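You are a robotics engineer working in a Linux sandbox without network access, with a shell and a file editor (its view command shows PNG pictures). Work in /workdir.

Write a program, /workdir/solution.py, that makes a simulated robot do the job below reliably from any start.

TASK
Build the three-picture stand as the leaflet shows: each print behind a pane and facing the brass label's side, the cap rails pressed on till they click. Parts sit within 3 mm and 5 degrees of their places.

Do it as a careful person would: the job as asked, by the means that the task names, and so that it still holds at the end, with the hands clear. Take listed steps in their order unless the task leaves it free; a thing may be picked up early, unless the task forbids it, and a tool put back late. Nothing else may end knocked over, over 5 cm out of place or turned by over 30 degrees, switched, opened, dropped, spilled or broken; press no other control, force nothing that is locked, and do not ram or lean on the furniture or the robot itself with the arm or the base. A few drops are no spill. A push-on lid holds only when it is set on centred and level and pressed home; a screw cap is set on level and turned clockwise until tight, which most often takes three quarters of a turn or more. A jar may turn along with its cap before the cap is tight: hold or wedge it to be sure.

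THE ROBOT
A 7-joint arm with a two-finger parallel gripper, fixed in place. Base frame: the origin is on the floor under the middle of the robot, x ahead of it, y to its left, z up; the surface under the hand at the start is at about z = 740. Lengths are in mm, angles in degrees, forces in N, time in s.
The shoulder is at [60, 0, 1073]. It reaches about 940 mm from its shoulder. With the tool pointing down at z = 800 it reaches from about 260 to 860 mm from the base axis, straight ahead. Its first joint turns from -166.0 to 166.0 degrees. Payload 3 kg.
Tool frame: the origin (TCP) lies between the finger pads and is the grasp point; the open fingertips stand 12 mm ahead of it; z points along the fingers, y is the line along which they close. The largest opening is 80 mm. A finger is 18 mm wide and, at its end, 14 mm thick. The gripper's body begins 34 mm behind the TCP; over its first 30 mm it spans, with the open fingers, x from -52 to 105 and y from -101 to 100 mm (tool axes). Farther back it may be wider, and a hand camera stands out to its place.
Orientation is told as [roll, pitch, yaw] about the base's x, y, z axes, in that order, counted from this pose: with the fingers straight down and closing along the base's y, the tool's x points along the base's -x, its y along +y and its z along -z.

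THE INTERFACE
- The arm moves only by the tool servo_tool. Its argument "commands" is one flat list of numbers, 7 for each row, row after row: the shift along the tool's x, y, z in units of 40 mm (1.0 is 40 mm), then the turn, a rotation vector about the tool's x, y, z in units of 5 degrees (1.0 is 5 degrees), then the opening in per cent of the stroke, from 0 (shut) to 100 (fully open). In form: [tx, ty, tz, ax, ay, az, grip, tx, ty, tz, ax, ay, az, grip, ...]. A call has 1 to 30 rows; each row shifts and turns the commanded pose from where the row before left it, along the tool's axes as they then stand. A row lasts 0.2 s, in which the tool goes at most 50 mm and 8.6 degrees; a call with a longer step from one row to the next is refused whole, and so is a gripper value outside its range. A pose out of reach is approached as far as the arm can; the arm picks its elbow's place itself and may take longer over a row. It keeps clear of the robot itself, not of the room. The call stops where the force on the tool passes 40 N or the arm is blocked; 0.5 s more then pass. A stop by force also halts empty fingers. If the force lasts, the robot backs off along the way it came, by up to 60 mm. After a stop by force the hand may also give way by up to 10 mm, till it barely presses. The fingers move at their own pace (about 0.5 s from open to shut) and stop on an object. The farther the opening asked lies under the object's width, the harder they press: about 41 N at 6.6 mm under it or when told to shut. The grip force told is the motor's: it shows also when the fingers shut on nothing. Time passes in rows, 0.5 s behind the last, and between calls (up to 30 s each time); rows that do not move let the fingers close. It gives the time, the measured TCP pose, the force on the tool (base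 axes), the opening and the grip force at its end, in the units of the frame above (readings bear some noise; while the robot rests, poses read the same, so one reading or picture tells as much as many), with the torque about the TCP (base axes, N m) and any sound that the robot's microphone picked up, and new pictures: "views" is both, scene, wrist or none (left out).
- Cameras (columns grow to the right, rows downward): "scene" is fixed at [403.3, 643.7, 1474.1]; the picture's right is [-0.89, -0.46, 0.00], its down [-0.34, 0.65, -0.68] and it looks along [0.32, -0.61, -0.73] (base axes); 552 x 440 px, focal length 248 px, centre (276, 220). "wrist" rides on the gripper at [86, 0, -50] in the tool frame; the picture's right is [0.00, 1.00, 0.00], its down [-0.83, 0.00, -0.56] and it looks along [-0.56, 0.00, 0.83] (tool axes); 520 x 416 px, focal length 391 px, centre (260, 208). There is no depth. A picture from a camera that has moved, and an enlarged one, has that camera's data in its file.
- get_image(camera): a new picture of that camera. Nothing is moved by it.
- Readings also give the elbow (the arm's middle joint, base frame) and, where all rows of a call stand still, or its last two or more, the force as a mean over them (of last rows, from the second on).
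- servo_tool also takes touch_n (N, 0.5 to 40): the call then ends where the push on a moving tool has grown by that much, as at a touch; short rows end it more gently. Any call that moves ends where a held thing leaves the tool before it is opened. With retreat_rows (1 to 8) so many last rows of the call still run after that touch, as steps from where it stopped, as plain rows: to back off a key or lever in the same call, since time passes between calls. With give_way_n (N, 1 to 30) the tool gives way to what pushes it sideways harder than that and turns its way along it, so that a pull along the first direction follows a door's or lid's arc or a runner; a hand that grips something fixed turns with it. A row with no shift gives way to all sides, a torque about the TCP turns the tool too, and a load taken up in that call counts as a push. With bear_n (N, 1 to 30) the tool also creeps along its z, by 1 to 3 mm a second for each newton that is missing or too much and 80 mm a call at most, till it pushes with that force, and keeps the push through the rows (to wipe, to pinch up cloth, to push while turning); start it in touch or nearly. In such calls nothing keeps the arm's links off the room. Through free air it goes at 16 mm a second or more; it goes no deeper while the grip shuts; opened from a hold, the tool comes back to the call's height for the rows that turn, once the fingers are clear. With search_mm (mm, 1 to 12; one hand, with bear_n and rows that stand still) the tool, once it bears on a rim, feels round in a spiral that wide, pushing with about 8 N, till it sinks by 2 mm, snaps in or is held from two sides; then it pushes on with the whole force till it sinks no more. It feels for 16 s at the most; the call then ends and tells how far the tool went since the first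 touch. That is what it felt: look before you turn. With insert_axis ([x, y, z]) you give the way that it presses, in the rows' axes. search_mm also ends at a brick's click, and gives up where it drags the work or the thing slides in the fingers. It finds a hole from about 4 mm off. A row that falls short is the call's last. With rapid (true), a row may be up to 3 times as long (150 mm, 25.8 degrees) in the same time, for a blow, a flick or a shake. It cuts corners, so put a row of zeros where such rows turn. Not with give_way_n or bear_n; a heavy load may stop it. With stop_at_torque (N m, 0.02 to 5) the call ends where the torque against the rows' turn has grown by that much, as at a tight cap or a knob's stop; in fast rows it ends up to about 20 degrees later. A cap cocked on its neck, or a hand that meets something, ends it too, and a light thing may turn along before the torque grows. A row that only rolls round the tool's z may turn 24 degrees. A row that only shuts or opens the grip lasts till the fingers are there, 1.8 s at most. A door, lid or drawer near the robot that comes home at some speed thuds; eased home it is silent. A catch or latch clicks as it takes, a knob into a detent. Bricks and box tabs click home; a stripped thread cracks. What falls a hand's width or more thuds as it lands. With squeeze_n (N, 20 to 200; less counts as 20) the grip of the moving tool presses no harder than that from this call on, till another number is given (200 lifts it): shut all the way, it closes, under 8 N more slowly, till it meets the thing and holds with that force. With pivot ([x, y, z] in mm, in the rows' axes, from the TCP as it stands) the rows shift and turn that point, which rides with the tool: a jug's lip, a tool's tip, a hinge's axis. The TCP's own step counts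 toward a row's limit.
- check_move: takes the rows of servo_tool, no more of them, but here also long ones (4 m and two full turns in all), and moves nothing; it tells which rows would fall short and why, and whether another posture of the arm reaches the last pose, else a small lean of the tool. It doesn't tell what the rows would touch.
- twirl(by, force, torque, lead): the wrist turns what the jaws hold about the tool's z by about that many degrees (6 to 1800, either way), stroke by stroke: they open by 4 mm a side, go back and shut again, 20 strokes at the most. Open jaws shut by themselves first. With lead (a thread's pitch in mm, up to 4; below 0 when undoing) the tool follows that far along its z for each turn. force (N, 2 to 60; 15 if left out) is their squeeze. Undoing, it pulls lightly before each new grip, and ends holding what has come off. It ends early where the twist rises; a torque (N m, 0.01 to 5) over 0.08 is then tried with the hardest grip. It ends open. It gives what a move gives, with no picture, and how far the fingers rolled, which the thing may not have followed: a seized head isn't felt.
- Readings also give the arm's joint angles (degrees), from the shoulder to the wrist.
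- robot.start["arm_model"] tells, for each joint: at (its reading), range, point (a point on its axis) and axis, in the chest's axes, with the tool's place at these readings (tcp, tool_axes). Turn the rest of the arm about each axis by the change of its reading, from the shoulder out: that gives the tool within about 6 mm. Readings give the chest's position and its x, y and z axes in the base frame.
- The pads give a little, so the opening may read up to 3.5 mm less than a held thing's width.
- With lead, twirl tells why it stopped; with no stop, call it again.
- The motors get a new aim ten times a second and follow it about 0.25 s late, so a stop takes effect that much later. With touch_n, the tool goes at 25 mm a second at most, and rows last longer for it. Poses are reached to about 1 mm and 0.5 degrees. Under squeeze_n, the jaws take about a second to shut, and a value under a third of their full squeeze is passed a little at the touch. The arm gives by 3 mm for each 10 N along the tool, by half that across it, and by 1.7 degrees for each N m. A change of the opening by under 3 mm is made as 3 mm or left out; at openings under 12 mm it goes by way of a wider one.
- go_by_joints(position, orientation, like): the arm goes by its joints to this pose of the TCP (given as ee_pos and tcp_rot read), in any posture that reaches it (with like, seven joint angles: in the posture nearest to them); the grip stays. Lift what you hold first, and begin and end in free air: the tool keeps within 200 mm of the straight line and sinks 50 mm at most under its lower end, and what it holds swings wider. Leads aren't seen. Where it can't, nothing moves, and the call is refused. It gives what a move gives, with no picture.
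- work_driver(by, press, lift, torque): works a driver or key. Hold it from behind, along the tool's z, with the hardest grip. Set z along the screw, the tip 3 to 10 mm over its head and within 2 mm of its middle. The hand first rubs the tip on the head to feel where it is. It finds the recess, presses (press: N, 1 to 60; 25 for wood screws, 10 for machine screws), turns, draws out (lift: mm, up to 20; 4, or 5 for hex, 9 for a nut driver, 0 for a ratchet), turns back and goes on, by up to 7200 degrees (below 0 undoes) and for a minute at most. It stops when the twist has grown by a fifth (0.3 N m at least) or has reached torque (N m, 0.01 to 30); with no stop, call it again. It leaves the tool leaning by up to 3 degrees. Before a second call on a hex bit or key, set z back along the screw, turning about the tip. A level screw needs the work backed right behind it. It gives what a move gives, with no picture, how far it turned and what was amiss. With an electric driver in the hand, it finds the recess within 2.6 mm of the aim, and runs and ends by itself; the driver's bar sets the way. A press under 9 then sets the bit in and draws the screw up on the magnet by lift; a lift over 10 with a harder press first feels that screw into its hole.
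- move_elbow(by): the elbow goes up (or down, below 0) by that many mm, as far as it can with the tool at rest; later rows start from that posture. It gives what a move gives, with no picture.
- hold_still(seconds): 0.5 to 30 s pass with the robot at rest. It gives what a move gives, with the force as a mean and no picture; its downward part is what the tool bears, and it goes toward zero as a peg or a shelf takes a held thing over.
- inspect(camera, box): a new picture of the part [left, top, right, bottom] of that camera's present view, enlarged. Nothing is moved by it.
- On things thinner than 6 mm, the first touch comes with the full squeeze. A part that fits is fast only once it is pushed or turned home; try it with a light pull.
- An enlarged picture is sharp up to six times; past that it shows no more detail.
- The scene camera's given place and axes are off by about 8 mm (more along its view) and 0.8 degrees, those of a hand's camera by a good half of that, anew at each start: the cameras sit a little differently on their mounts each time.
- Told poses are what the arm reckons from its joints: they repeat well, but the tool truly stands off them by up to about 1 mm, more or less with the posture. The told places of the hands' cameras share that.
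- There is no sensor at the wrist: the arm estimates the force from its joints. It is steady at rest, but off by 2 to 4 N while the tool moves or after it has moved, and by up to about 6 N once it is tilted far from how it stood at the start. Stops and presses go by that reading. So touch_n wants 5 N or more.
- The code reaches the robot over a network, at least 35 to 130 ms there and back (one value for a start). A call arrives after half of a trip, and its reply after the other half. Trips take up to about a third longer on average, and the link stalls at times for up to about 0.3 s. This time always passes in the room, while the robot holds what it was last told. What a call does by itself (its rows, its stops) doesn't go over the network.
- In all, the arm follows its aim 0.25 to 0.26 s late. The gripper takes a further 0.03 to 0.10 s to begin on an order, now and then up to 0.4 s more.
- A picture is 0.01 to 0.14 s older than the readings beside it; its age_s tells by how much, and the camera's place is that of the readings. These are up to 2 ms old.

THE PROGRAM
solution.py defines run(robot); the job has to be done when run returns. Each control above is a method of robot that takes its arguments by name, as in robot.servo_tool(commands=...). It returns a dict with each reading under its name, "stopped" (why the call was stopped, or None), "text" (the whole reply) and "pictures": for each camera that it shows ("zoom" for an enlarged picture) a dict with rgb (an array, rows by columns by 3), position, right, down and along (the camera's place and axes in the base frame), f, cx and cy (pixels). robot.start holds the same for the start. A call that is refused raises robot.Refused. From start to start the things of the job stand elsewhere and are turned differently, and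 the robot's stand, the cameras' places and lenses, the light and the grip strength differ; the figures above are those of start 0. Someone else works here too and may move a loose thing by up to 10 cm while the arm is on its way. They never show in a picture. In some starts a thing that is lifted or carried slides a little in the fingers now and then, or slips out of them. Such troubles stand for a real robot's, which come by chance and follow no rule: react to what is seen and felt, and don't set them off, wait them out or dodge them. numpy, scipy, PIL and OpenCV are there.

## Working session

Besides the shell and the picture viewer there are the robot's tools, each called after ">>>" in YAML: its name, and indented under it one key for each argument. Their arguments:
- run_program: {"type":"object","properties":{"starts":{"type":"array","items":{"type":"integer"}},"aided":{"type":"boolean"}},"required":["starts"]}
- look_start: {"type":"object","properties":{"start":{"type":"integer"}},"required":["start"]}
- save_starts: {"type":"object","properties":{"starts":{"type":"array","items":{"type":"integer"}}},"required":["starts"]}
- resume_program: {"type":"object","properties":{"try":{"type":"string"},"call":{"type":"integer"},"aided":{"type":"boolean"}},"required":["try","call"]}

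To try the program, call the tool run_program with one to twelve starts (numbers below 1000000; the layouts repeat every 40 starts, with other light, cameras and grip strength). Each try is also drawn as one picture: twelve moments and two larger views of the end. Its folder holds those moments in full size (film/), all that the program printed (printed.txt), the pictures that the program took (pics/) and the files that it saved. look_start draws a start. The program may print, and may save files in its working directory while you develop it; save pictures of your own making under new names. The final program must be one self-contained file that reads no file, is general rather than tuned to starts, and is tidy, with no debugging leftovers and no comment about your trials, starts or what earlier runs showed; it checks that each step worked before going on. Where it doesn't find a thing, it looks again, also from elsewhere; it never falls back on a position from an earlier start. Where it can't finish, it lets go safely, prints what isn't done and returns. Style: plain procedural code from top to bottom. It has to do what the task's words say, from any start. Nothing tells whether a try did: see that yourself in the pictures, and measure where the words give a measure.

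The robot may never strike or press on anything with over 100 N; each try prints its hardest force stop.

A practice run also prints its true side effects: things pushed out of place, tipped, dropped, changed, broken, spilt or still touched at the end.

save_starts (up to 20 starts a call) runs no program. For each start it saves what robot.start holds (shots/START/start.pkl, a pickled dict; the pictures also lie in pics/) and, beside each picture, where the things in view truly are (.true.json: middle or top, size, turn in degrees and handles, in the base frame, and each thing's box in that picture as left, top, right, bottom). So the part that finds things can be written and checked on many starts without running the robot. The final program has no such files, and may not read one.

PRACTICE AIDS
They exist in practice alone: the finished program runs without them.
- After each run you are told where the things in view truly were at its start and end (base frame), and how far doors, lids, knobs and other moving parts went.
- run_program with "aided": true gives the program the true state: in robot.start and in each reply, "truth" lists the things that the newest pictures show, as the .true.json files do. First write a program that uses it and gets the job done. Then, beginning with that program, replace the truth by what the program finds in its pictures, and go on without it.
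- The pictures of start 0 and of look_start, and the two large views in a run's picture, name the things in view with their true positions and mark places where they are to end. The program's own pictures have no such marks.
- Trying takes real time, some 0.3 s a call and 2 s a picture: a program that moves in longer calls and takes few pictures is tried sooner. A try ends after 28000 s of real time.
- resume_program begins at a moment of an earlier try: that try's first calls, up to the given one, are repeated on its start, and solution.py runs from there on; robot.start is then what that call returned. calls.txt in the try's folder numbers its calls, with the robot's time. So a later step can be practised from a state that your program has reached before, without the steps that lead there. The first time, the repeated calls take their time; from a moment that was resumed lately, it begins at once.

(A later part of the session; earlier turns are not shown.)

```bash
cd /workdir && cat build.sh && ./build.sh final && cp solution.py good_v4.py && wc -l solution.py && sed -n 1,420p solution.py
```

```text
#!/bin/sh
cd /workdir
cat src/a_base.py src/b_find.py src/c_job.py > final.py
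if [ "$1" = final ]; then cp final.py solution.py; else cat final.py dev/hooks.py "$@" > solution.py; fi
python3 -m py_compile solution.py && wc -l final.py
803 final.py
803 solution.py
"""Build the three-picture stand: frames, prints, panes, cap rails, pillars.

Places are given in the board's frame, whose origin is on the felt under the middle of the
plinth: u runs along the plinth, v away from the label's side, z up. Poses are 4 x 4 matrices.
"""
from itertools import product
from types import SimpleNamespace

import cv2
import numpy as np
from scipy import ndimage
from scipy.optimize import least_squares
from scipy.spatial.transform import Rotation

inv = np.linalg.inv
state = SimpleNamespace()

# The job board and its parts, in mm.
FELT_Z = 749
SLOTS = (-102, 0, 102)
PRINT_COLOURS = ('red', 'blue', 'yellow')       # slot by slot, as the leaflet shows them
HOLES = (-170, 170)
ROWS = (-165, -55, 55)                          # v of the holders, nearest first
PILLAR_ROWS = (-75, 25)
HOLDER_TOP, PLINTH_TOP, SOCKET_FLOOR, SOCKET_DEPTH = 20, 30, 16, 14
GROOVE_V, GROOVE_FLOOR = 2.2, 33
POST_TOP, TENON_TOP, SHEET_TOP, CAP_TOP, PILLAR_TOP = 126, 134, 133, 141, 139
LABEL_EDGES = np.array([[[-43, -35.3, 31], [43, -35.3, 31]], [[-43, -18.7, 31], [43, -18.7, 31]],
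                        [[-45.3, -34, 31], [-45.3, -20, 31]], [[45.3, -34, 31], [45.3, -20, 31]]])
# The parts: the u of their holders, the height at which they are held, the width that the shut fingers
# read, the opening round them, the tool's height for carrying them, the steps (u, v) in which their place
# is felt for, and their shape as boxes (middle, size) from the middle of the underside.
FRAME = SimpleNamespace(name='frame', u=265, held_at=90, width=12.7, opening=38, carry=255, nudge=(1.3, 0.8),
                        shape=[((-39.5, 0, 55), (13, 18, 110)), ((39.5, 0, 55), (13, 18, 110))])
PRINT = SimpleNamespace(name='print', u=-265, held_at=70, width=1.5, opening=26, carry=240, nudge=(1.3, 0.7),
                        shape=[((0, 0, 50), (74, 2, 100))])
PANE = SimpleNamespace(name='pane', u=-375, held_at=70, width=1.5, opening=26, carry=240, nudge=(1.3, 0.7),
                       shape=[((0, 0, 50), (74, 2, 100)), ((0, 0, 50), (70.4, 2, 100))])
CAP = SimpleNamespace(name='cap rail', held_at=14, width=17.3, opening=32, carry=185, nudge=(1.1, 1.6),
                      shape=[((0, 0, 7.5), (92, 18, 15))])
PILLAR = SimpleNamespace(name='pillar', u=375, held_at=90.5, width=11.3, opening=28, carry=260, nudge=(1.5, 1.3),
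                         shape=[((0, 0, 58), (12, 1, 82))])
# What stands fixed on the felt: u, v, half the length and half the width of the plinth and the holders.
FIXTURES = [(0, 0, 186, 44)] + [(part.u, v, 30, 18) for part in (FRAME, PRINT, PANE) for v in ROWS]

# The robot.
FINGERTIP = 12
TRAVEL_Z = 170
LONGEST_STRETCH = 708
TRIES = 4


class Unfinished(Exception):
    """A step can't be done."""


# ---------------------------------------------------------------- poses

def pose(x=0.0, y=0.0, z=0.0, rx=0.0, ry=0.0, rz=0.0):
    T = np.eye(4)
    T[:3, :3] = Rotation.from_euler('xyz', [rx, ry, rz], degrees=True).as_matrix()
    T[:3, 3] = x, y, z
    return T


def at(T, points):
    return np.asarray(points, float) @ T[:3, :3].T + T[:3, 3]


def yaw_of(T):
    return np.degrees(np.arctan2(T[1, 0], T[0, 0]))


def turn_between(A, B):
    return Rotation.from_matrix(A[:3, :3].T @ B[:3, :3]).as_rotvec(degrees=True)


def hand(u, v, z, turn=0.0, lean=0.0):
    """Tool pointing down. Unturned, it closes along v with its camera toward +u; lean tips it to look ahead."""
    return pose(u, v, z, 0, lean, turn) @ pose(rx=180)


def viewing(u, v, z, distance, turn=0.0, lean=0.0):
    """Tool pose that puts a point in the middle of the wrist picture."""
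    return hand(u, v, z, turn, lean) @ pose(0.56 * distance - 86, 0, 50 - 0.83 * distance)


def tool():
    return inv(state.board) @ pose(*state.reply['ee_pos'], *state.reply['tcp_rot']) @ pose(ry=180)


def aimed():
    return inv(state.board) @ state.aim


def stretch(T):
    """Distance from the shoulder to the wrist that a tool pose needs."""
    shoulder = at(inv(state.board @ T), [60, 0, 1073])
    return np.hypot(shoulder[2] + 207, np.hypot(shoulder[0], shoulder[1]) - 88)


# ---------------------------------------------------------------- moving

def send(rows, **options):
    for i in range(0, len(rows), 30):
        commands = [float(x) for row in rows[i:i + 30] for x in (*row, state.grip)]
        state.reply = state.robot.servo_tool(commands=commands, views='none', **options)
        state.clicked |= any(sound in state.reply['text'] for sound in ('snap', 'click'))
        if state.reply['stopped']:
            return False
    return True


def rest():
    send([np.zeros(6)] * 2)


def go(*goals, step=40.0, **options):
    """Move through the poses in straight lines; tell whether the last one was reached."""
    way = [aimed(), *goals]
    rows = []
    for A, B in zip(way, way[1:]):
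        shift, turn = at(inv(A), B[:3, 3]), turn_between(A, B)
        n = int(max(1, np.ceil(np.linalg.norm(shift) / step), np.ceil(np.linalg.norm(turn) / 8)))
        rows += [np.r_[Rotation.from_rotvec(-turn * i / n, degrees=True).apply(shift) / 40, turn / 5] / n
                 for i in range(n)]
    arrived = send(rows, **options)
    aim = way[-1]
    touched = not arrived and 'as much as was asked' in state.reply['stopped']
    if touched and abs(turn_between(tool(), aim)).max() < 3:
        line = way[-1][:3, 3] - way[-2][:3, 3]
        aim = pose(*line * ((tool() - aim)[:3, 3] @ line) / (line @ line)) @ aim
    elif not arrived:
        aim = tool()
    state.aim = state.board @ aim
    return arrived


def settle(goal):
    """Take out what is left of the servo's error."""
    for _ in range(4):
        miss = (tool() - goal)[:3, 3]
        if abs(turn_between(tool(), goal)).max() > 0.45:
            state.aim = state.board @ tool()
        elif abs(miss[:2]).max() > 0.55 or abs(miss[2]) > 1.2:
            state.aim = state.board @ pose(*0.7 * miss) @ goal
        else:
            break
        go(goal)


def feel_down(goal, force=7):
    """Go down to a pose or to a touch; give the height that is left above it."""
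    go(goal, step=4, touch_n=force)
    return tool()[2, 3] - goal[2, 3]


def travel(goal, height=TRAVEL_Z):
    """Rise to a height that clears everything, cross over and come down to the pose."""
    here = aimed()
    if np.hypot(*(goal - here)[:2, 3]) < 10 and abs(turn_between(here, goal)).max() < 10:
        return go(goal)
    way = [pose(z=max(0, height - T[2, 3])) @ T for T in (here, goal)]
    if stretch(way[0]) > LONGEST_STRETCH - 10 and here[2, 3] < height - 40:
        inward = inv(state.board)[:2, 3] - here[:2, 3]
        way[:1] = pose(z=40) @ here, pose(*25 * inward / np.linalg.norm(inward)) @ way[0]
    return go(*way, goal)


def raise_elbow():
    """The elbow drifts sideways over many moves, which takes the joints toward their ends."""
    state.reply = state.robot.move_elbow(by=300)


def grip(opening):
    state.grip = opening / 0.8
    rest()
    return state.reply['gripper_width']


def holding():
    return state.grip == 0 and state.reply['gripper_width'] > 0.6


# ---------------------------------------------------------------- pictures

def look(around=None):
    """A wrist picture with the camera's pose; enlarged to the points `around` if they are given."""
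    rest()
    camera = tool() @ state.mount
    if around is None:
        return dict(state.robot.get_image(camera='wrist')['pictures']['wrist'], pose=camera)
    whole = dict(state.robot.start['pictures']['wrist'], pose=camera)
    full = np.array(whole['rgb'].shape[1::-1])
    seen = pixels(whole, around).reshape(-1, 2)
    low, high = seen.min(0) - 25, seen.max(0) + 25
    size = full * np.clip(((high - low) / full).max(), 1 / 6, 1)
    low = np.clip((low + high - size) / 2, 0, full - size)
    box = [int(round(x)) for x in (*low, *(low + size))]
    return dict(state.robot.inspect(camera='wrist', box=box)['pictures']['zoom'], pose=camera)


def pixels(pic, points):
    p = at(inv(pic['pose']), points)
    return p[..., :2] / np.maximum(p[..., 2:], 1e-3) * pic['f'] + [pic['cx'] - 0.5, pic['cy'] - 0.5]


def rays(pic, spots):
    q = (np.asarray(spots, float) - [pic['cx'] - 0.5, pic['cy'] - 0.5]) / pic['f']
    return np.concatenate([q, np.ones_like(q[..., :1])], -1) @ pic['pose'][:3, :3].T


def logs(pic):
    return np.log(np.asarray(pic['rgb'], np.float32) + 8)


def sample(image, spots):
    spots = np.asarray(spots, np.float32)
    return cv2.remap(image, spots[..., 0], spots[..., 1], cv2.INTER_LINEAR,
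                     borderMode=cv2.BORDER_CONSTANT, borderValue=[np.nan] * 4)


def plan(pic, image, T, xs, ys):
    """The image as it lies on the x-y plane of the pose T."""
    x, y = np.meshgrid(xs, ys)
    return sample(image, pixels(pic, at(T, np.stack([x, y, 0 * x], -1))))


def peak(scores):
    return np.unravel_index(np.argmax(scores), scores.shape)


def edges_seen(pic, T, boxes, outline=False):
    """The edges of the boxes at pose T that the camera sees, or only those on their outline."""
    eye = at(inv(T), pic['pose'][:3, 3])
    edges = []
    for middle, size in boxes:
        half = np.diag(size) / 2
        for i, j, k in ((0, 1, 2), (1, 2, 0), (2, 0, 1)):
            for a, b in ((-1, -1), (-1, 1), (1, -1), (1, 1)):
                faces = int(a * (eye - middle)[i] > half[i, i]) + int(b * (eye - middle)[j] > half[j, j])
                if size[k] > 12 and (faces == 1 or faces == 2 and not outline):
                    edges.append([middle + a * half[i] + b * half[j] + c * half[k] for c in (-0.9, 0.9)])
    return np.array(edges)


def match_edges(pic, T, edges, reach, above=-1.0):
    """Shift and turn a part by up to reach = (x, y, yaw) till its edges lie on edges of the picture.

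    Gives its pose and how well the edges show, from 0 to 1. Points under the height `above` are hidden.
    """
    along = np.linspace(0, 1, 14)[:, None, None]
    points = (edges[:, 0] + along * (edges[:, 1] - edges[:, 0])).reshape(-1, 3)
    run = np.tile(np.diff(pixels(pic, at(T, edges)), axis=1)[:, 0], (len(along), 1))
    shown = at(T, points)[:, 2] > above
    points, run = points[shown], run[shown] / np.linalg.norm(run[shown], axis=1, keepdims=True)
    per_mm = pic['f'] / np.linalg.norm(T[:3, 3] - pic['pose'][:3, 3])
    image, reach = logs(pic), np.array(reach, float)
    for step in (1.5, 0.5, 0.15):
        blur = max(1.0, 0.6 * step * per_mm)
        gx, gy = (ndimage.gaussian_filter(image, (blur, blur, 0), order=o) * 2.5 * blur
                  for o in ((0, 1, 0), (1, 0, 0)))
        xs, ys, yaws = (step * np.arange(-n, n + 1) for n in np.round(reach / step))
        shifts = np.array([(x, y, 0) for x in xs for y in ys])
        best = []
        for yaw in yaws:
            spots = pixels(pic, at(T, at(pose(rz=yaw), points) + shifts[:, None]))
            x, y = sample(gx, spots), sample(gy, spots)
            across = np.linalg.norm(x * run[:, 1:] - y * run[:, :1], axis=2)
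            contrast = np.nan_to_num(across - np.linalg.norm(x * run[:, :1] + y * run[:, 1:], axis=2))
            scores = (contrast / (abs(contrast) + 0.3)).mean(1)
            best.append((scores.max(), yaw, *shifts[scores.argmax()]))
        score, yaw, x, y, _ = max(best)
        T, reach = T @ pose(x, y, rz=yaw), np.minimum(reach, 1.2 * step)
    return T, score


# ---------------------------------------------------------------- the board and the plinth

def find_board():
    """Rough pose of the board in the base frame, from its blue felt in the scene picture."""
    pic = state.robot.get_image(camera='scene')['pictures']['scene']
    pic['pose'] = pose(*pic['position'])
    pic['pose'][:3, :3] = Rotation.from_matrix(np.array([pic['right'], pic['down'], pic['along']]).T).as_matrix()
    colour = logs(pic)
    blue = np.clip(colour[..., 2] - colour[..., 0], -0.4, 0.15)
    grid = np.arange(-1300, 1300, 5.0)

    def best_at(yaw):
        view = np.nan_to_num(plan(pic, blue, pose(z=FELT_Z, rz=yaw), grid, grid), nan=-0.15)
        long, short = cv2.blur(view, (165, 5)), cv2.blur(view, (5, 59))
        sides = [np.roll(long, 28 * k, 0) - np.roll(long, 34 * k, 0) for k in (-1, 1)]
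        sides += [np.roll(short, 81 * k, 1) - np.roll(short, 87 * k, 1) for k in (-1, 1)]
        scores = (np.mean(sides, 0) + np.min(sides, 0)) / 2 + 0.3 * np.minimum(cv2.blur(view, (165, 59)), 0)
        i, j = peak(scores)
        return scores[i, j], yaw, grid[j], grid[i]

    rough = max(best_at(yaw) for yaw in range(0, 180, 3))[1]
    _, yaw, x, y = max(best_at(yaw) for yaw in rough + np.arange(-2, 2.1, 0.5))
    return pose(rz=yaw) @ pose(x, y, FELT_Z, rz=0 if y > 0 else 180) @ pose(y=55)


def brassy(pic):
    colour = logs(pic)
    return colour[..., 1] - 0.7 * colour[..., 2]


def find_label(pic, reach):
    """The plinth's pose by its brass label, and how much the label stands out."""
    image = brassy(pic)
    us, vs = np.arange(-52.0 - reach, 53 + reach), np.arange(-15.0 - reach, 16 + reach)
    best = []
    for yaw in range(-4, 5):
        view = plan(pic, image, pose(0, -27, 31, rz=yaw), us, vs)
        view = np.nan_to_num(view, nan=np.median(image))
        label, both = (cv2.boxFilter(view, -1, size, normalize=False) for size in ((89, 15), (101, 27)))
        scores = (label / (89 * 15) - (both - label) / (101 * 27 - 89 * 15))[15:-15, 52:-52]
        i, j = peak(scores)
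        best.append((scores[i, j], yaw, us[52 + j], vs[15 + i]))
    score, yaw, u, v = max(best)
    return pose(0, -27, rz=yaw) @ pose(u, v + 27), score


def trace_edge(image, a, b, bright, reach):
    """Two pixels on the straight edge near the line a-b whose bright side faces the pixel `bright`."""
    normal = np.array([a[1] - b[1], b[0] - a[0]]) / np.linalg.norm(b - a)
    normal *= np.sign((bright - a) @ normal)
    along = np.linspace(0, 1, int(np.clip(np.linalg.norm(b - a), 6, 60)))
    across = np.arange(-reach - 3, reach + 3.01, 0.25)
    strip = sample(image, a + along[:, None, None] * (b - a) + across[:, None] * normal)
    inside = np.isfinite(strip).all(1)
    if inside.sum() < 5:
        return None
    along = along[inside]
    rise = 4 * ndimage.gaussian_filter1d(strip[inside], 3.0, axis=1, order=1, mode='nearest')
    w = np.linspace(-0.5, 0.5, len(along))
    rows, columns = np.arange(len(along))[:, None], np.arange(12, len(across) - 12)
    tilts = np.arange(-reach, reach + 0.01, 0.5)

    def slanted(middles, tilt):
        return np.clip(np.rint(middles + 4 * tilt * w[:, None]).astype(int), 0, len(across) - 1)

    scores = np.array([rise[rows, slanted(columns, tilt)].mean(0) for tilt in tilts])
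    i, j = peak(scores)
    if scores[i, j] < 0.05:
        return None
    near = slanted(columns[j] + np.arange(-6, 7), tilts[i])
    crest = np.maximum(rise[rows, near] - 0.5 * rise[rows, near].max(1, keepdims=True), 0) + 1e-9
    offsets = (crest * across[near]).sum(1) / crest.sum(1)
    weights = strength = np.minimum(crest.max(1), np.median(crest.max(1)))
    for _ in range(4):
        line = np.polyfit(w, offsets, 1, w=weights)
        weights = strength / (1 + ((offsets - np.polyval(line, w)) / 0.4) ** 2)
    ends = np.array([[-0.35], [0.35]])
    return a + np.interp(ends, w, along) * (b - a) + np.polyval(line, ends) * normal


def find_hole(pic, T):
    """The pixel in the middle of the pillar hole near the pose T."""
    grid = np.arange(-12, 12.01, 0.25)
    view = plan(pic, logs(pic).mean(2), T, grid, grid)
    if not np.isfinite(view).all():
        return None
    radius = np.hypot(*np.meshgrid(grid[20:-20], grid[20:-20]))
    rim, bore = (radius > 5) & (radius < 6.5), (radius > 2.5) & (radius < 4)
    scores = cv2.filter2D(view, -1, np.float32(rim / rim.sum() - bore / bore.sum()))[28:-28, 28:-28]
    if scores.max() < 0.4:
        return None
    i, j = ndimage.center_of_mass(np.maximum(scores - 0.9 * scores.max(), 0))
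    return pixels(pic, at(T, [j / 4 - 5, i / 4 - 5, 0]))


def plinth_marks(pic, T, reach):
    """The label's edges and the pillar holes, each with the pixels where the picture shows it."""
    image, middle = brassy(pic), pixels(pic, at(T, [0, -27, 31]))
    edges = [(edge, trace_edge(image, *pixels(pic, at(T, edge)), middle, reach)) for edge in LABEL_EDGES]
    holes = [([u, 0, PLINTH_TOP], find_hole(pic, T @ pose(u, 0, PLINTH_TOP))) for u in HOLES]
    return [[(mark, seen) for mark, seen in marks if seen is not None] for marks in (edges, holes)]


def mark_misses(pic, T, marks):
    """By how many mm the marks of a plinth at the pose T miss their pixels."""
    eye, misses = pic['pose'][:3, 3], [np.zeros(0)]
    for edge, seen in marks[0]:
        a, b = at(T, edge) - eye
        normal = np.cross(a, b) / np.linalg.norm(np.cross(a, b))
        misses.append(rays(pic, seen) @ normal * ((a + b) / 2 @ pic['pose'][:3, 2]))
    for hole, seen in marks[1]:
        ray, offset = rays(pic, seen), at(T, hole) - eye
        misses.append((ray * offset[2] / ray[2] - offset)[:2])
    return np.concatenate(misses)


def measure_plinth():
    """Find the plinth; views from several sides give both its pose and the wrist camera's true mount."""
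    for u, distance in ((0, 380), (0, 300), (-80, 400), (80, 400)):
        travel(viewing(u, 0, 31, distance, -90))
        T, score = find_label(look(), 60)
        if score < 0.15:
            state.board = find_board()
            continue
        state.board = state.board @ T
        pics = []
        for view in ((0, 0, 31, 380, -90), (0, -15, 31, 230, -150), (0, -15, 31, 230, -90, -15),
                     (0, -15, 31, 230, 35), (90, -10, 31, 230), (0, -15, 31, 300), (-90, -10, 31, 230),
                     (0, -15, 31, 230, 0, -25)):
            travel(viewing(*view))
            pics.append(look())
        marks = [plinth_marks(pic, find_label(pic, 25)[0], 4) for pic in pics]

        def fitted(x):
            return [dict(pic, pose=pic['pose'] @ pose(*x[:6])) for pic in pics], pose(*x[6:9], rz=x[9])

        def misses(x):
            moved, plinth = fitted(x)
            return np.concatenate([x[:3] / 30, x[3:6] / 3] + [mark_misses(p, plinth, m) for p, m in zip(moved, marks)])

        fit = least_squares(misses, np.zeros(10), loss='soft_l1', f_scale=0.3)
        moved, plinth = fitted(fit.x)
        marks = [plinth_marks(pic, plinth, 2.5) for pic in moved]
```

```bash
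cd /workdir && sed -n 421,830p solution.py
```

```text
        fit = least_squares(misses, fit.x, loss='soft_l1', f_scale=0.3)
        if len(fit.fun) > 50 and np.percentile(abs(fit.fun), 80) < 0.6:
            state.mount = state.mount @ pose(*fit.x[:6])
            state.board = state.board @ fitted(fit.x)[1]
            return
    raise Unfinished('the plinth was not found')


# ---------------------------------------------------------------- finding the parts

def area(T, x, y):
    """Points all over the rectangle that reaches x and y to either side of the pose T."""
    return at(T, [(a, b, 0) for a in np.linspace(-x, x, 13) for b in np.linspace(-y, y, 21)])


def overlap(points, T, x, y):
    return (abs(at(inv(T), points)[:, :2]) < (x, y)).all(1).any()


def blocked(points, caps):
    """Whether any of the points lies on the plinth, a holder or one of the cap rails."""
    return (any(overlap(points, pose(u, v), x, y) for u, v, x, y in FIXTURES) or
            any(overlap(points, T, 46, 9) for T in caps))


def off_felt(pic):
    """From 0 where the picture shows the board's felt to 1 where it shows something else."""
    colour = ndimage.gaussian_filter(logs(pic), (0.7, 0.7, 0))
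    tones = np.dstack([colour[..., 2] - colour[..., 0], colour[..., 1]])
    board = plan(pic, tones, np.eye(4), np.arange(-420, 420, 3.0), np.arange(-210, 100, 3.0)).reshape(-1, 2)
    board = board[np.isfinite(board[:, 0])]
    blue, light = np.median(board[board[:, 0] >= np.median(board[:, 0])], 0)
    return np.clip(np.maximum((blue - tones[..., 0] - 0.3) / 0.2, (tones[..., 1] - light - 0.9) / 0.3), 0, 1)


def spot_caps(pic):
    """Rough poses of the cap rails that lie on the felt in the picture, the plainest first."""
    image, grid = np.float32(off_felt(pic)), np.arange(-440, 440, 2.0)
    x, y = np.meshgrid(grid, grid)
    found = []
    for yaw in range(0, 180, 5):
        T = pose(z=10, rz=yaw)
        view = plan(pic, image, T, grid, grid)
        solid, bare = np.nan_to_num(view, nan=0), 1 - np.nan_to_num(view, nan=1)
        thirds = [np.roll(cv2.blur(solid, (15, 7)), 14 * k, 1) for k in (-1, 0, 1)]
        sides = [np.roll(cv2.blur(bare, (43, 3)), 11 * k, 0) for k in (-1, 1)]
        ends = [np.roll(cv2.blur(bare, (3, 7)), 29 * k, 1) for k in (-1, 1)]
        scores = np.min(thirds, 0) * (np.sum(sides, 0) + 0.5 * np.sum(ends, 0)) / 3
        u, v, _ = np.moveaxis(at(T, np.stack([x, y, 0 * x], -1)), -1, 0)
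        scores *= (abs(u) < 400) & (v > -215) & (v < 105)
        tops = (scores > 0.55) & (scores == ndimage.maximum_filter(scores, 15))
        found += [(score, yaw, *place) for score, *place in zip(scores[tops], u[tops], v[tops])]
    caps = []
    for _, yaw, u, v in sorted(found, reverse=True):
        if not blocked([[u, v, 0]], []) and all(np.hypot(u - T[0, 3], v - T[1, 3]) > 30 for T in caps):
            caps.append(pose(u, v, rz=(yaw + 135) % 180 - 135))
    return caps


def match_cap(pic, T, reach):
    return match_edges(pic, T, edges_seen(pic, T, CAP.shape, outline=True), (reach, 6, 6))


def find_caps(near):
    """Poses of the cap rails in the first view that shows any, those nearest to u = near first."""
    raise_elbow()
    views = [(u, -145, 15, 330) for u in sorted((-130, 0, 130), key=lambda u: abs(u - near))]
    for view in views + [(u, -100, 15, 380, -90) for u in (0, -220, 220)]:
        travel(viewing(*view))
        pic = look()
        caps = [T for T, score in (match_cap(pic, T, 8) for T in spot_caps(pic)) if score > 0.47]
        if caps:
            return sorted(caps, key=lambda T: abs(T[0, 3] - near))
    raise Unfinished('no cap rail was found')


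def find_in_holder(part, v):
    """The u of the part that stands in a holder, and the picture that shows it."""
    raise_elbow()
    u = part.u
    for view in ((250, -90, 10), (290, -70, 15), (290, -110, 20)):
        travel(viewing(u, v, 60, *view))
        pic = look([[u + x, v, z] for x in (-70, 70) for z in (HOLDER_TOP, 115)])
        edges = edges_seen(pic, pose(u, v), part.shape)
        T, score = match_edges(pic, pose(u, v), edges, (6 if part is PILLAR else 30, 4.5, 1.5), HOLDER_TOP + 2)
        if score > 0.3:
            return T[0, 3], pic
    raise Unfinished(f'no {part.name} was found in its holder')


def flower_colour(pic, u, v):
    """The colour of the flower on the print that stands at u, v."""
    face = plan(pic, logs(pic), pose(u, v - 1, rx=90), np.arange(-34.0, 35), np.arange(30.0, 97)).reshape(-1, 3)
    face = face[np.isfinite(face[:, 0])]
    light = face.sum(1)
    red, green, blue = (face - np.median(face[light >= np.percentile(light, 60)], 0)).T
    shares = dict(red=np.mean(red - green > 0.5),
                  blue=np.mean((blue - red > 0.4) & (blue >= green)),
                  yellow=np.mean((red - blue > 0.6) & (abs(red - green) < 0.45) & (red > green)))
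    colour = max(shares, key=shares.get)
    return colour if shares[colour] > 0.04 else None


# ---------------------------------------------------------------- handling

def take(part, G):
    """Come along the fingers to the pose G, grip and lift a little; tell whether the part is held."""
    before = G @ pose(z=-45)
    state.grip = part.opening / 0.8
    if not travel(before):
        return False
    settle(before)
    if go(G, step=5, touch_n=8):
        settle(G)
        if abs(grip(0) - part.width) < 1.2 and go(pose(z=25) @ G, step=10) and holding():
            return True
    grip(part.opening)
    go(before)
    return False


def lower(G, start):
    """Lower the held part from `start` above the pose G; give the height above G at which it stops."""
    above = pose(z=start) @ G
    go(pose(z=(above - aimed())[2, 3]) @ aimed(), above, step=20)
    settle(above)
    return feel_down(pose(z=-3) @ G) - 3


def press_home():
    """Press the held part down; tell whether it clicked."""
    go(pose(z=-20) @ aimed(), step=2, touch_n=30)
    return state.clicked


def seat(part, G, depth, across):
    """Carry the held part to the pose G, where it is `depth` inside its place; tell whether it went in.

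    If need be the place is felt for, by up to three steps along it and `across` steps to either side.
    """
    if not (travel(pose(z=depth + 45) @ G, part.carry) and holding()):
        return False
    inside, must_click = np.clip(depth / 2, 4, 25), part is CAP and depth > 0
    state.clicked = False
    left = lower(G, depth + 45)
    if left < inside and (not must_click or press_home()):
        return holding()
    # A part that has slid in the fingers stops early too; the height of the rim tells by how much.
    rim = max(depth, left, lower(pose(y=np.copysign(5, G[1, 3])) @ G, max(left, depth) + 20))
    steps = [(i, j) for i, j in product(range(-3, 4), range(-across, across + 1)) if np.hypot(i / 3, j / across) < 1.15]
    for nudge in sorted(np.multiply(steps, part.nudge), key=np.linalg.norm):
        if not holding():
            break
        if lower(pose(*nudge) @ G, rim + 4) < rim - depth + inside and (not must_click or press_home()):
            return holding()
    return False


def let_go(part):
    """Open and draw back. A pillar's collar can hang on a pad, so the fingers leave a pillar sideways."""
    grip(part.opening)
    if part is PILLAR:
        go(pose(np.copysign(22, aimed()[0, 3])) @ aimed(), step=8)
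    go(aimed() @ pose(z=-45))


def move_part(part, source, target, depth):
    """Take a part at one pose and seat it at another; tell whether it is there, still in the fingers.

    A part that doesn't go in is put back, to be taken afresh.
    """
    if not take(part, source):
        return False
    if seat(part, target, depth, 2):
        return True
    if holding():
        if not seat(part, source, 0 if part is CAP else SOCKET_DEPTH, 5) and holding():
            raise Unfinished(f'the {part.name} goes neither into its place nor back')
        let_go(part)
    return False


def check_height(part, u, top):
    """Feel with shut fingertips that a part stands in its place; on a sheet they only come near."""
    G = hand(u, 0, top + FINGERTIP, yaw_of(aimed()))
    travel(pose(z=35) @ G)
    grip(0)
    if holding():
        raise Unfinished(f'the {part.name} stayed in the fingers')
    press = -2 if part in (PRINT, PANE) else 5.5
    left = feel_down(pose(z=-press) @ G, 12)
    go(pose(z=25) @ G)
    if abs(left - max(press, 0)) > 3:
        raise Unfinished(f'the {part.name} does not stand in its place')


# ---------------------------------------------------------------- the steps

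def stand_frame(v, slot):
    """The frame is held across its left post, so that its weight can't turn it in the fingers."""
    for _ in range(TRIES):
        u, _ = find_in_holder(FRAME, v)
        source, target = hand(u - 39.5, v, FRAME.held_at, -90), hand(slot - 39.5, 0, FRAME.held_at + SOCKET_FLOOR, -90)
        if move_part(FRAME, source, target, SOCKET_DEPTH):
            let_go(FRAME)
            return check_height(FRAME, slot + 39.5, TENON_TOP)
    raise Unfinished('the frame could not be brought into its slot')


def leaning_grip(sheet, u, v):
    """Shift, height and lean of a grip that reaches a far sheet with the gripper's body clear.

    It is deep enough and as near the sheet's middle as can be, so that the sheet hangs straight.
    """
    grips = []
    for shift, lean in product((0, 9, 18, 27), range(10, 56 if sheet is PANE else 31, 5)):
        sin, cos = np.sin(np.radians(lean)), np.cos(np.radians(lean))
        z = max(sheet.held_at + 1, 100 - (31 - (37 - shift) * sin) / cos, HOLDER_TOP + 5.5 + 105 * sin - 34 * cos)
        if z < 93:
            grips.append((max(stretch(hand(u + shift, v, z, 0, lean)), LONGEST_STRETCH), max(z, 84), shift, z, lean))
    return min(grips)[2:]


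def bring_nearer(sheet, u, v):
    """Move a sheet that only a leaning hand reaches to the nearest holder of its column."""
    shift, z, lean = leaning_grip(sheet, u, v)
    source, target = hand(u + shift, v, z, 0, lean), hand(sheet.u + shift, ROWS[0], z, 0, lean)
    if not take(sheet, source):
        return False
    go(pose(0, -10, 170 - z) @ source)
    if not (holding() and go(pose(z=170 - z) @ target) and seat(sheet, target, HOLDER_TOP, 5)):
        if holding():
            raise Unfinished(f'the {sheet.name} does not go into the near holder')
        return False
    # A sheet that has swung round in the fingers stands on a corner, and needs room to fall back on its edge.
    if tool()[2, 3] > z + 12:
        go(pose(-1.3 * shift, 0, 2) @ aimed(), step=6, touch_n=10)
    let_go(sheet)
    return True


def slide_in_sheet(sheet, v, slot=None):
    """A print goes down its colour's rear groove; a pane is let go in the front groove just over the print."""
    for _ in range(TRIES + 1):
        u, pic = find_in_holder(sheet, v)
        if sheet is PRINT:
            colour = flower_colour(pic, u, v)
            if colour is None:
                continue
            slot = SLOTS[PRINT_COLOURS.index(colour)]
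        if stretch(hand(u, v, 130)) > LONGEST_STRETCH - 3:
            v = ROWS[0] if bring_nearer(sheet, u, v) else v
            continue
        target = (hand(slot, GROOVE_V, GROOVE_FLOOR + sheet.held_at) if sheet is PRINT else
                  hand(slot, -GROOVE_V, SHEET_TOP + FINGERTIP + 6))
        if move_part(sheet, hand(u, v, sheet.held_at), target, POST_TOP + sheet.held_at - target[2, 3]):
            let_go(sheet)
            return check_height(sheet, slot, SHEET_TOP)
    raise Unfinished(f'the {sheet.name} could not be brought into its groove')


def cap_grip(T):
    return hand(T[0, 3], T[1, 3], CAP.held_at, (yaw_of(T) + 135) % 180 - 135)


def hand_fits(G, caps):
    """Whether the gripper at the pose G stays clear of the frames, and its fingers of all that lies around."""
    body = np.vstack([area(G, 33, 102), area(G @ pose(27), 80, 30)])
    return not (overlap(body, np.eye(4), 155, 14) or blocked(area(G, 11, CAP.opening / 2 + 16), caps))


def pushes(T, goal):
    """Ways to push a cap rail toward a goal, the best first: where the fingertips start and where they end."""
    du, dv, _ = goal - T[:3, 3]
    for turn, along in product((0, 15, -15, 30, -30), (0, 20, -20, 35, -35)):
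        line = pose(*at(T, [along, 0, 0]), rz=np.degrees(np.arctan2(dv, du)) + turn)
        for start in at(line, [[-back, 0, 0] for back in range(0, 120, 2)]):
            if not overlap(area(pose(*start), 18, 13), T, 46, 9):
                yield start, at(line, [30, 0, 0])
                break
    # Where the fingers don't fit behind it, it is slid along to the plinth's end.
    for side in np.copysign(1, T[0, 3]) * np.array([1, -1]):
        u, v, _ = at(T, [-66 * side, 0, 0])
        yield [u, min(v, -56), 0], [120 * side, min(v, -56), 0]


def push_clear(T, caps):
    """Push a cap rail that the hand can't take toward a free spot of the felt, with shut fingertips."""
    def room(spot):
        return min([110] + [np.linalg.norm(spot - C[:3, 3]) for C in caps]) - 0.3 * np.linalg.norm(spot - T[:3, 3])

    state.grip = 0
    for tips in pushes(T, max(([u, -165, 0] for u in range(-140, 141, 20)), key=room)):
        start, end = (hand(u, v, 4.5, -90, 12) @ pose(z=-FINGERTIP) for u, v, _ in tips)
        if not blocked(area(pose(*tips[0]), 16, 11), [T, *caps]) and travel(pose(z=35) @ start):
            settle(pose(z=35) @ start)
            down = feel_down(start) < 4
            if down:
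                go(end, step=5, touch_n=12)
            go(pose(z=35) @ aimed())
            if down:
                return
    raise Unfinished('the fingers find no room beside the cap rail')


def close_frame(slot):
    for _ in range(2 * TRIES):
        T, *others = find_caps(1.25 * slot)
        if not hand_fits(cap_grip(T), others):
            push_clear(T, others)
            continue
        state.grip = CAP.opening / 0.8
        travel(pose(z=45) @ cap_grip(T))
        near, score = match_cap(look(), T, 15)
        if score < 0.42 or np.linalg.norm((near - T)[:2, 3]) > 8:
            continue
        if move_part(CAP, cap_grip(near), hand(slot, 0, POST_TOP + CAP.held_at), TENON_TOP - POST_TOP):
            let_go(CAP)
            return check_height(CAP, slot, CAP_TOP)
    raise Unfinished('the cap rail could not be brought onto its frame')


def right_pillar(hole):
    """A pillar can stay leaning in its hole; the fingers centre its knob from two sides to stand it up."""
    G = hand(hole, 0, PILLAR_TOP - 4, -33)
    state.grip = 42 / 0.8
    travel(pose(z=30) @ G)
    settle(pose(z=30) @ G)
    if feel_down(G) < 3:
        for turn in (-33, 33, -33):
            go(hand(hole, 0, PILLAR_TOP - 4, turn))
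            grip(17)
            grip(PILLAR.opening)
    go(pose(z=30) @ aimed())


def stand_pillar(v, hole):
    """The pillar is let go with its pin part way in, so that the gripper's body stays above the cap rails."""
    depth = 8.5
    for _ in range(TRIES):
        u, _ = find_in_holder(PILLAR, v)
        if move_part(PILLAR, hand(u, v, PILLAR.held_at), hand(hole, 0, PLINTH_TOP - depth + PILLAR.held_at), depth):
            let_go(PILLAR)
            check_height(PILLAR, hole, PILLAR_TOP)
            return right_pillar(hole)
    raise Unfinished('the pillar could not be brought into its hole')


def withdraw():
    """Put down what is still in the fingers and lift the hand clear."""
    if holding():
        travel(hand(0, -150, 255, yaw_of(aimed())), 255)
        feel_down(hand(0, -150, FINGERTIP + 2, yaw_of(aimed())))
        let_go(CAP)
    travel(hand(0, -150, 255, -45))


def run(robot):
    state.robot, state.reply, state.grip, state.clicked = robot, robot.start, 100, False
    state.board, state.mount = np.eye(4), pose(86, 0, -50, -34.15, 0, 90)
    state.aim = tool()
    to_do = ['frames', 'prints', 'panes', 'cap rails', 'pillars']
    try:
        state.board = find_board()
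        measure_plinth()
        for v, slot in zip(ROWS, SLOTS[::-1]):
            stand_frame(v, slot)
        to_do.remove('frames')
        for v in ROWS:
            slide_in_sheet(PRINT, v)
        to_do.remove('prints')
        for v, slot in zip(ROWS, SLOTS):
            slide_in_sheet(PANE, v, slot)
        to_do.remove('panes')
        for slot in SLOTS:
            close_frame(slot)
        to_do.remove('cap rails')
        for v, hole in zip(PILLAR_ROWS, HOLES):
            stand_pillar(v, hole)
        print('The stand is built.')
    except (Unfinished, robot.Refused) as trouble:
        print(f'Stopped: {trouble}. Not done: {", ".join(to_do)}.')
    withdraw()
```

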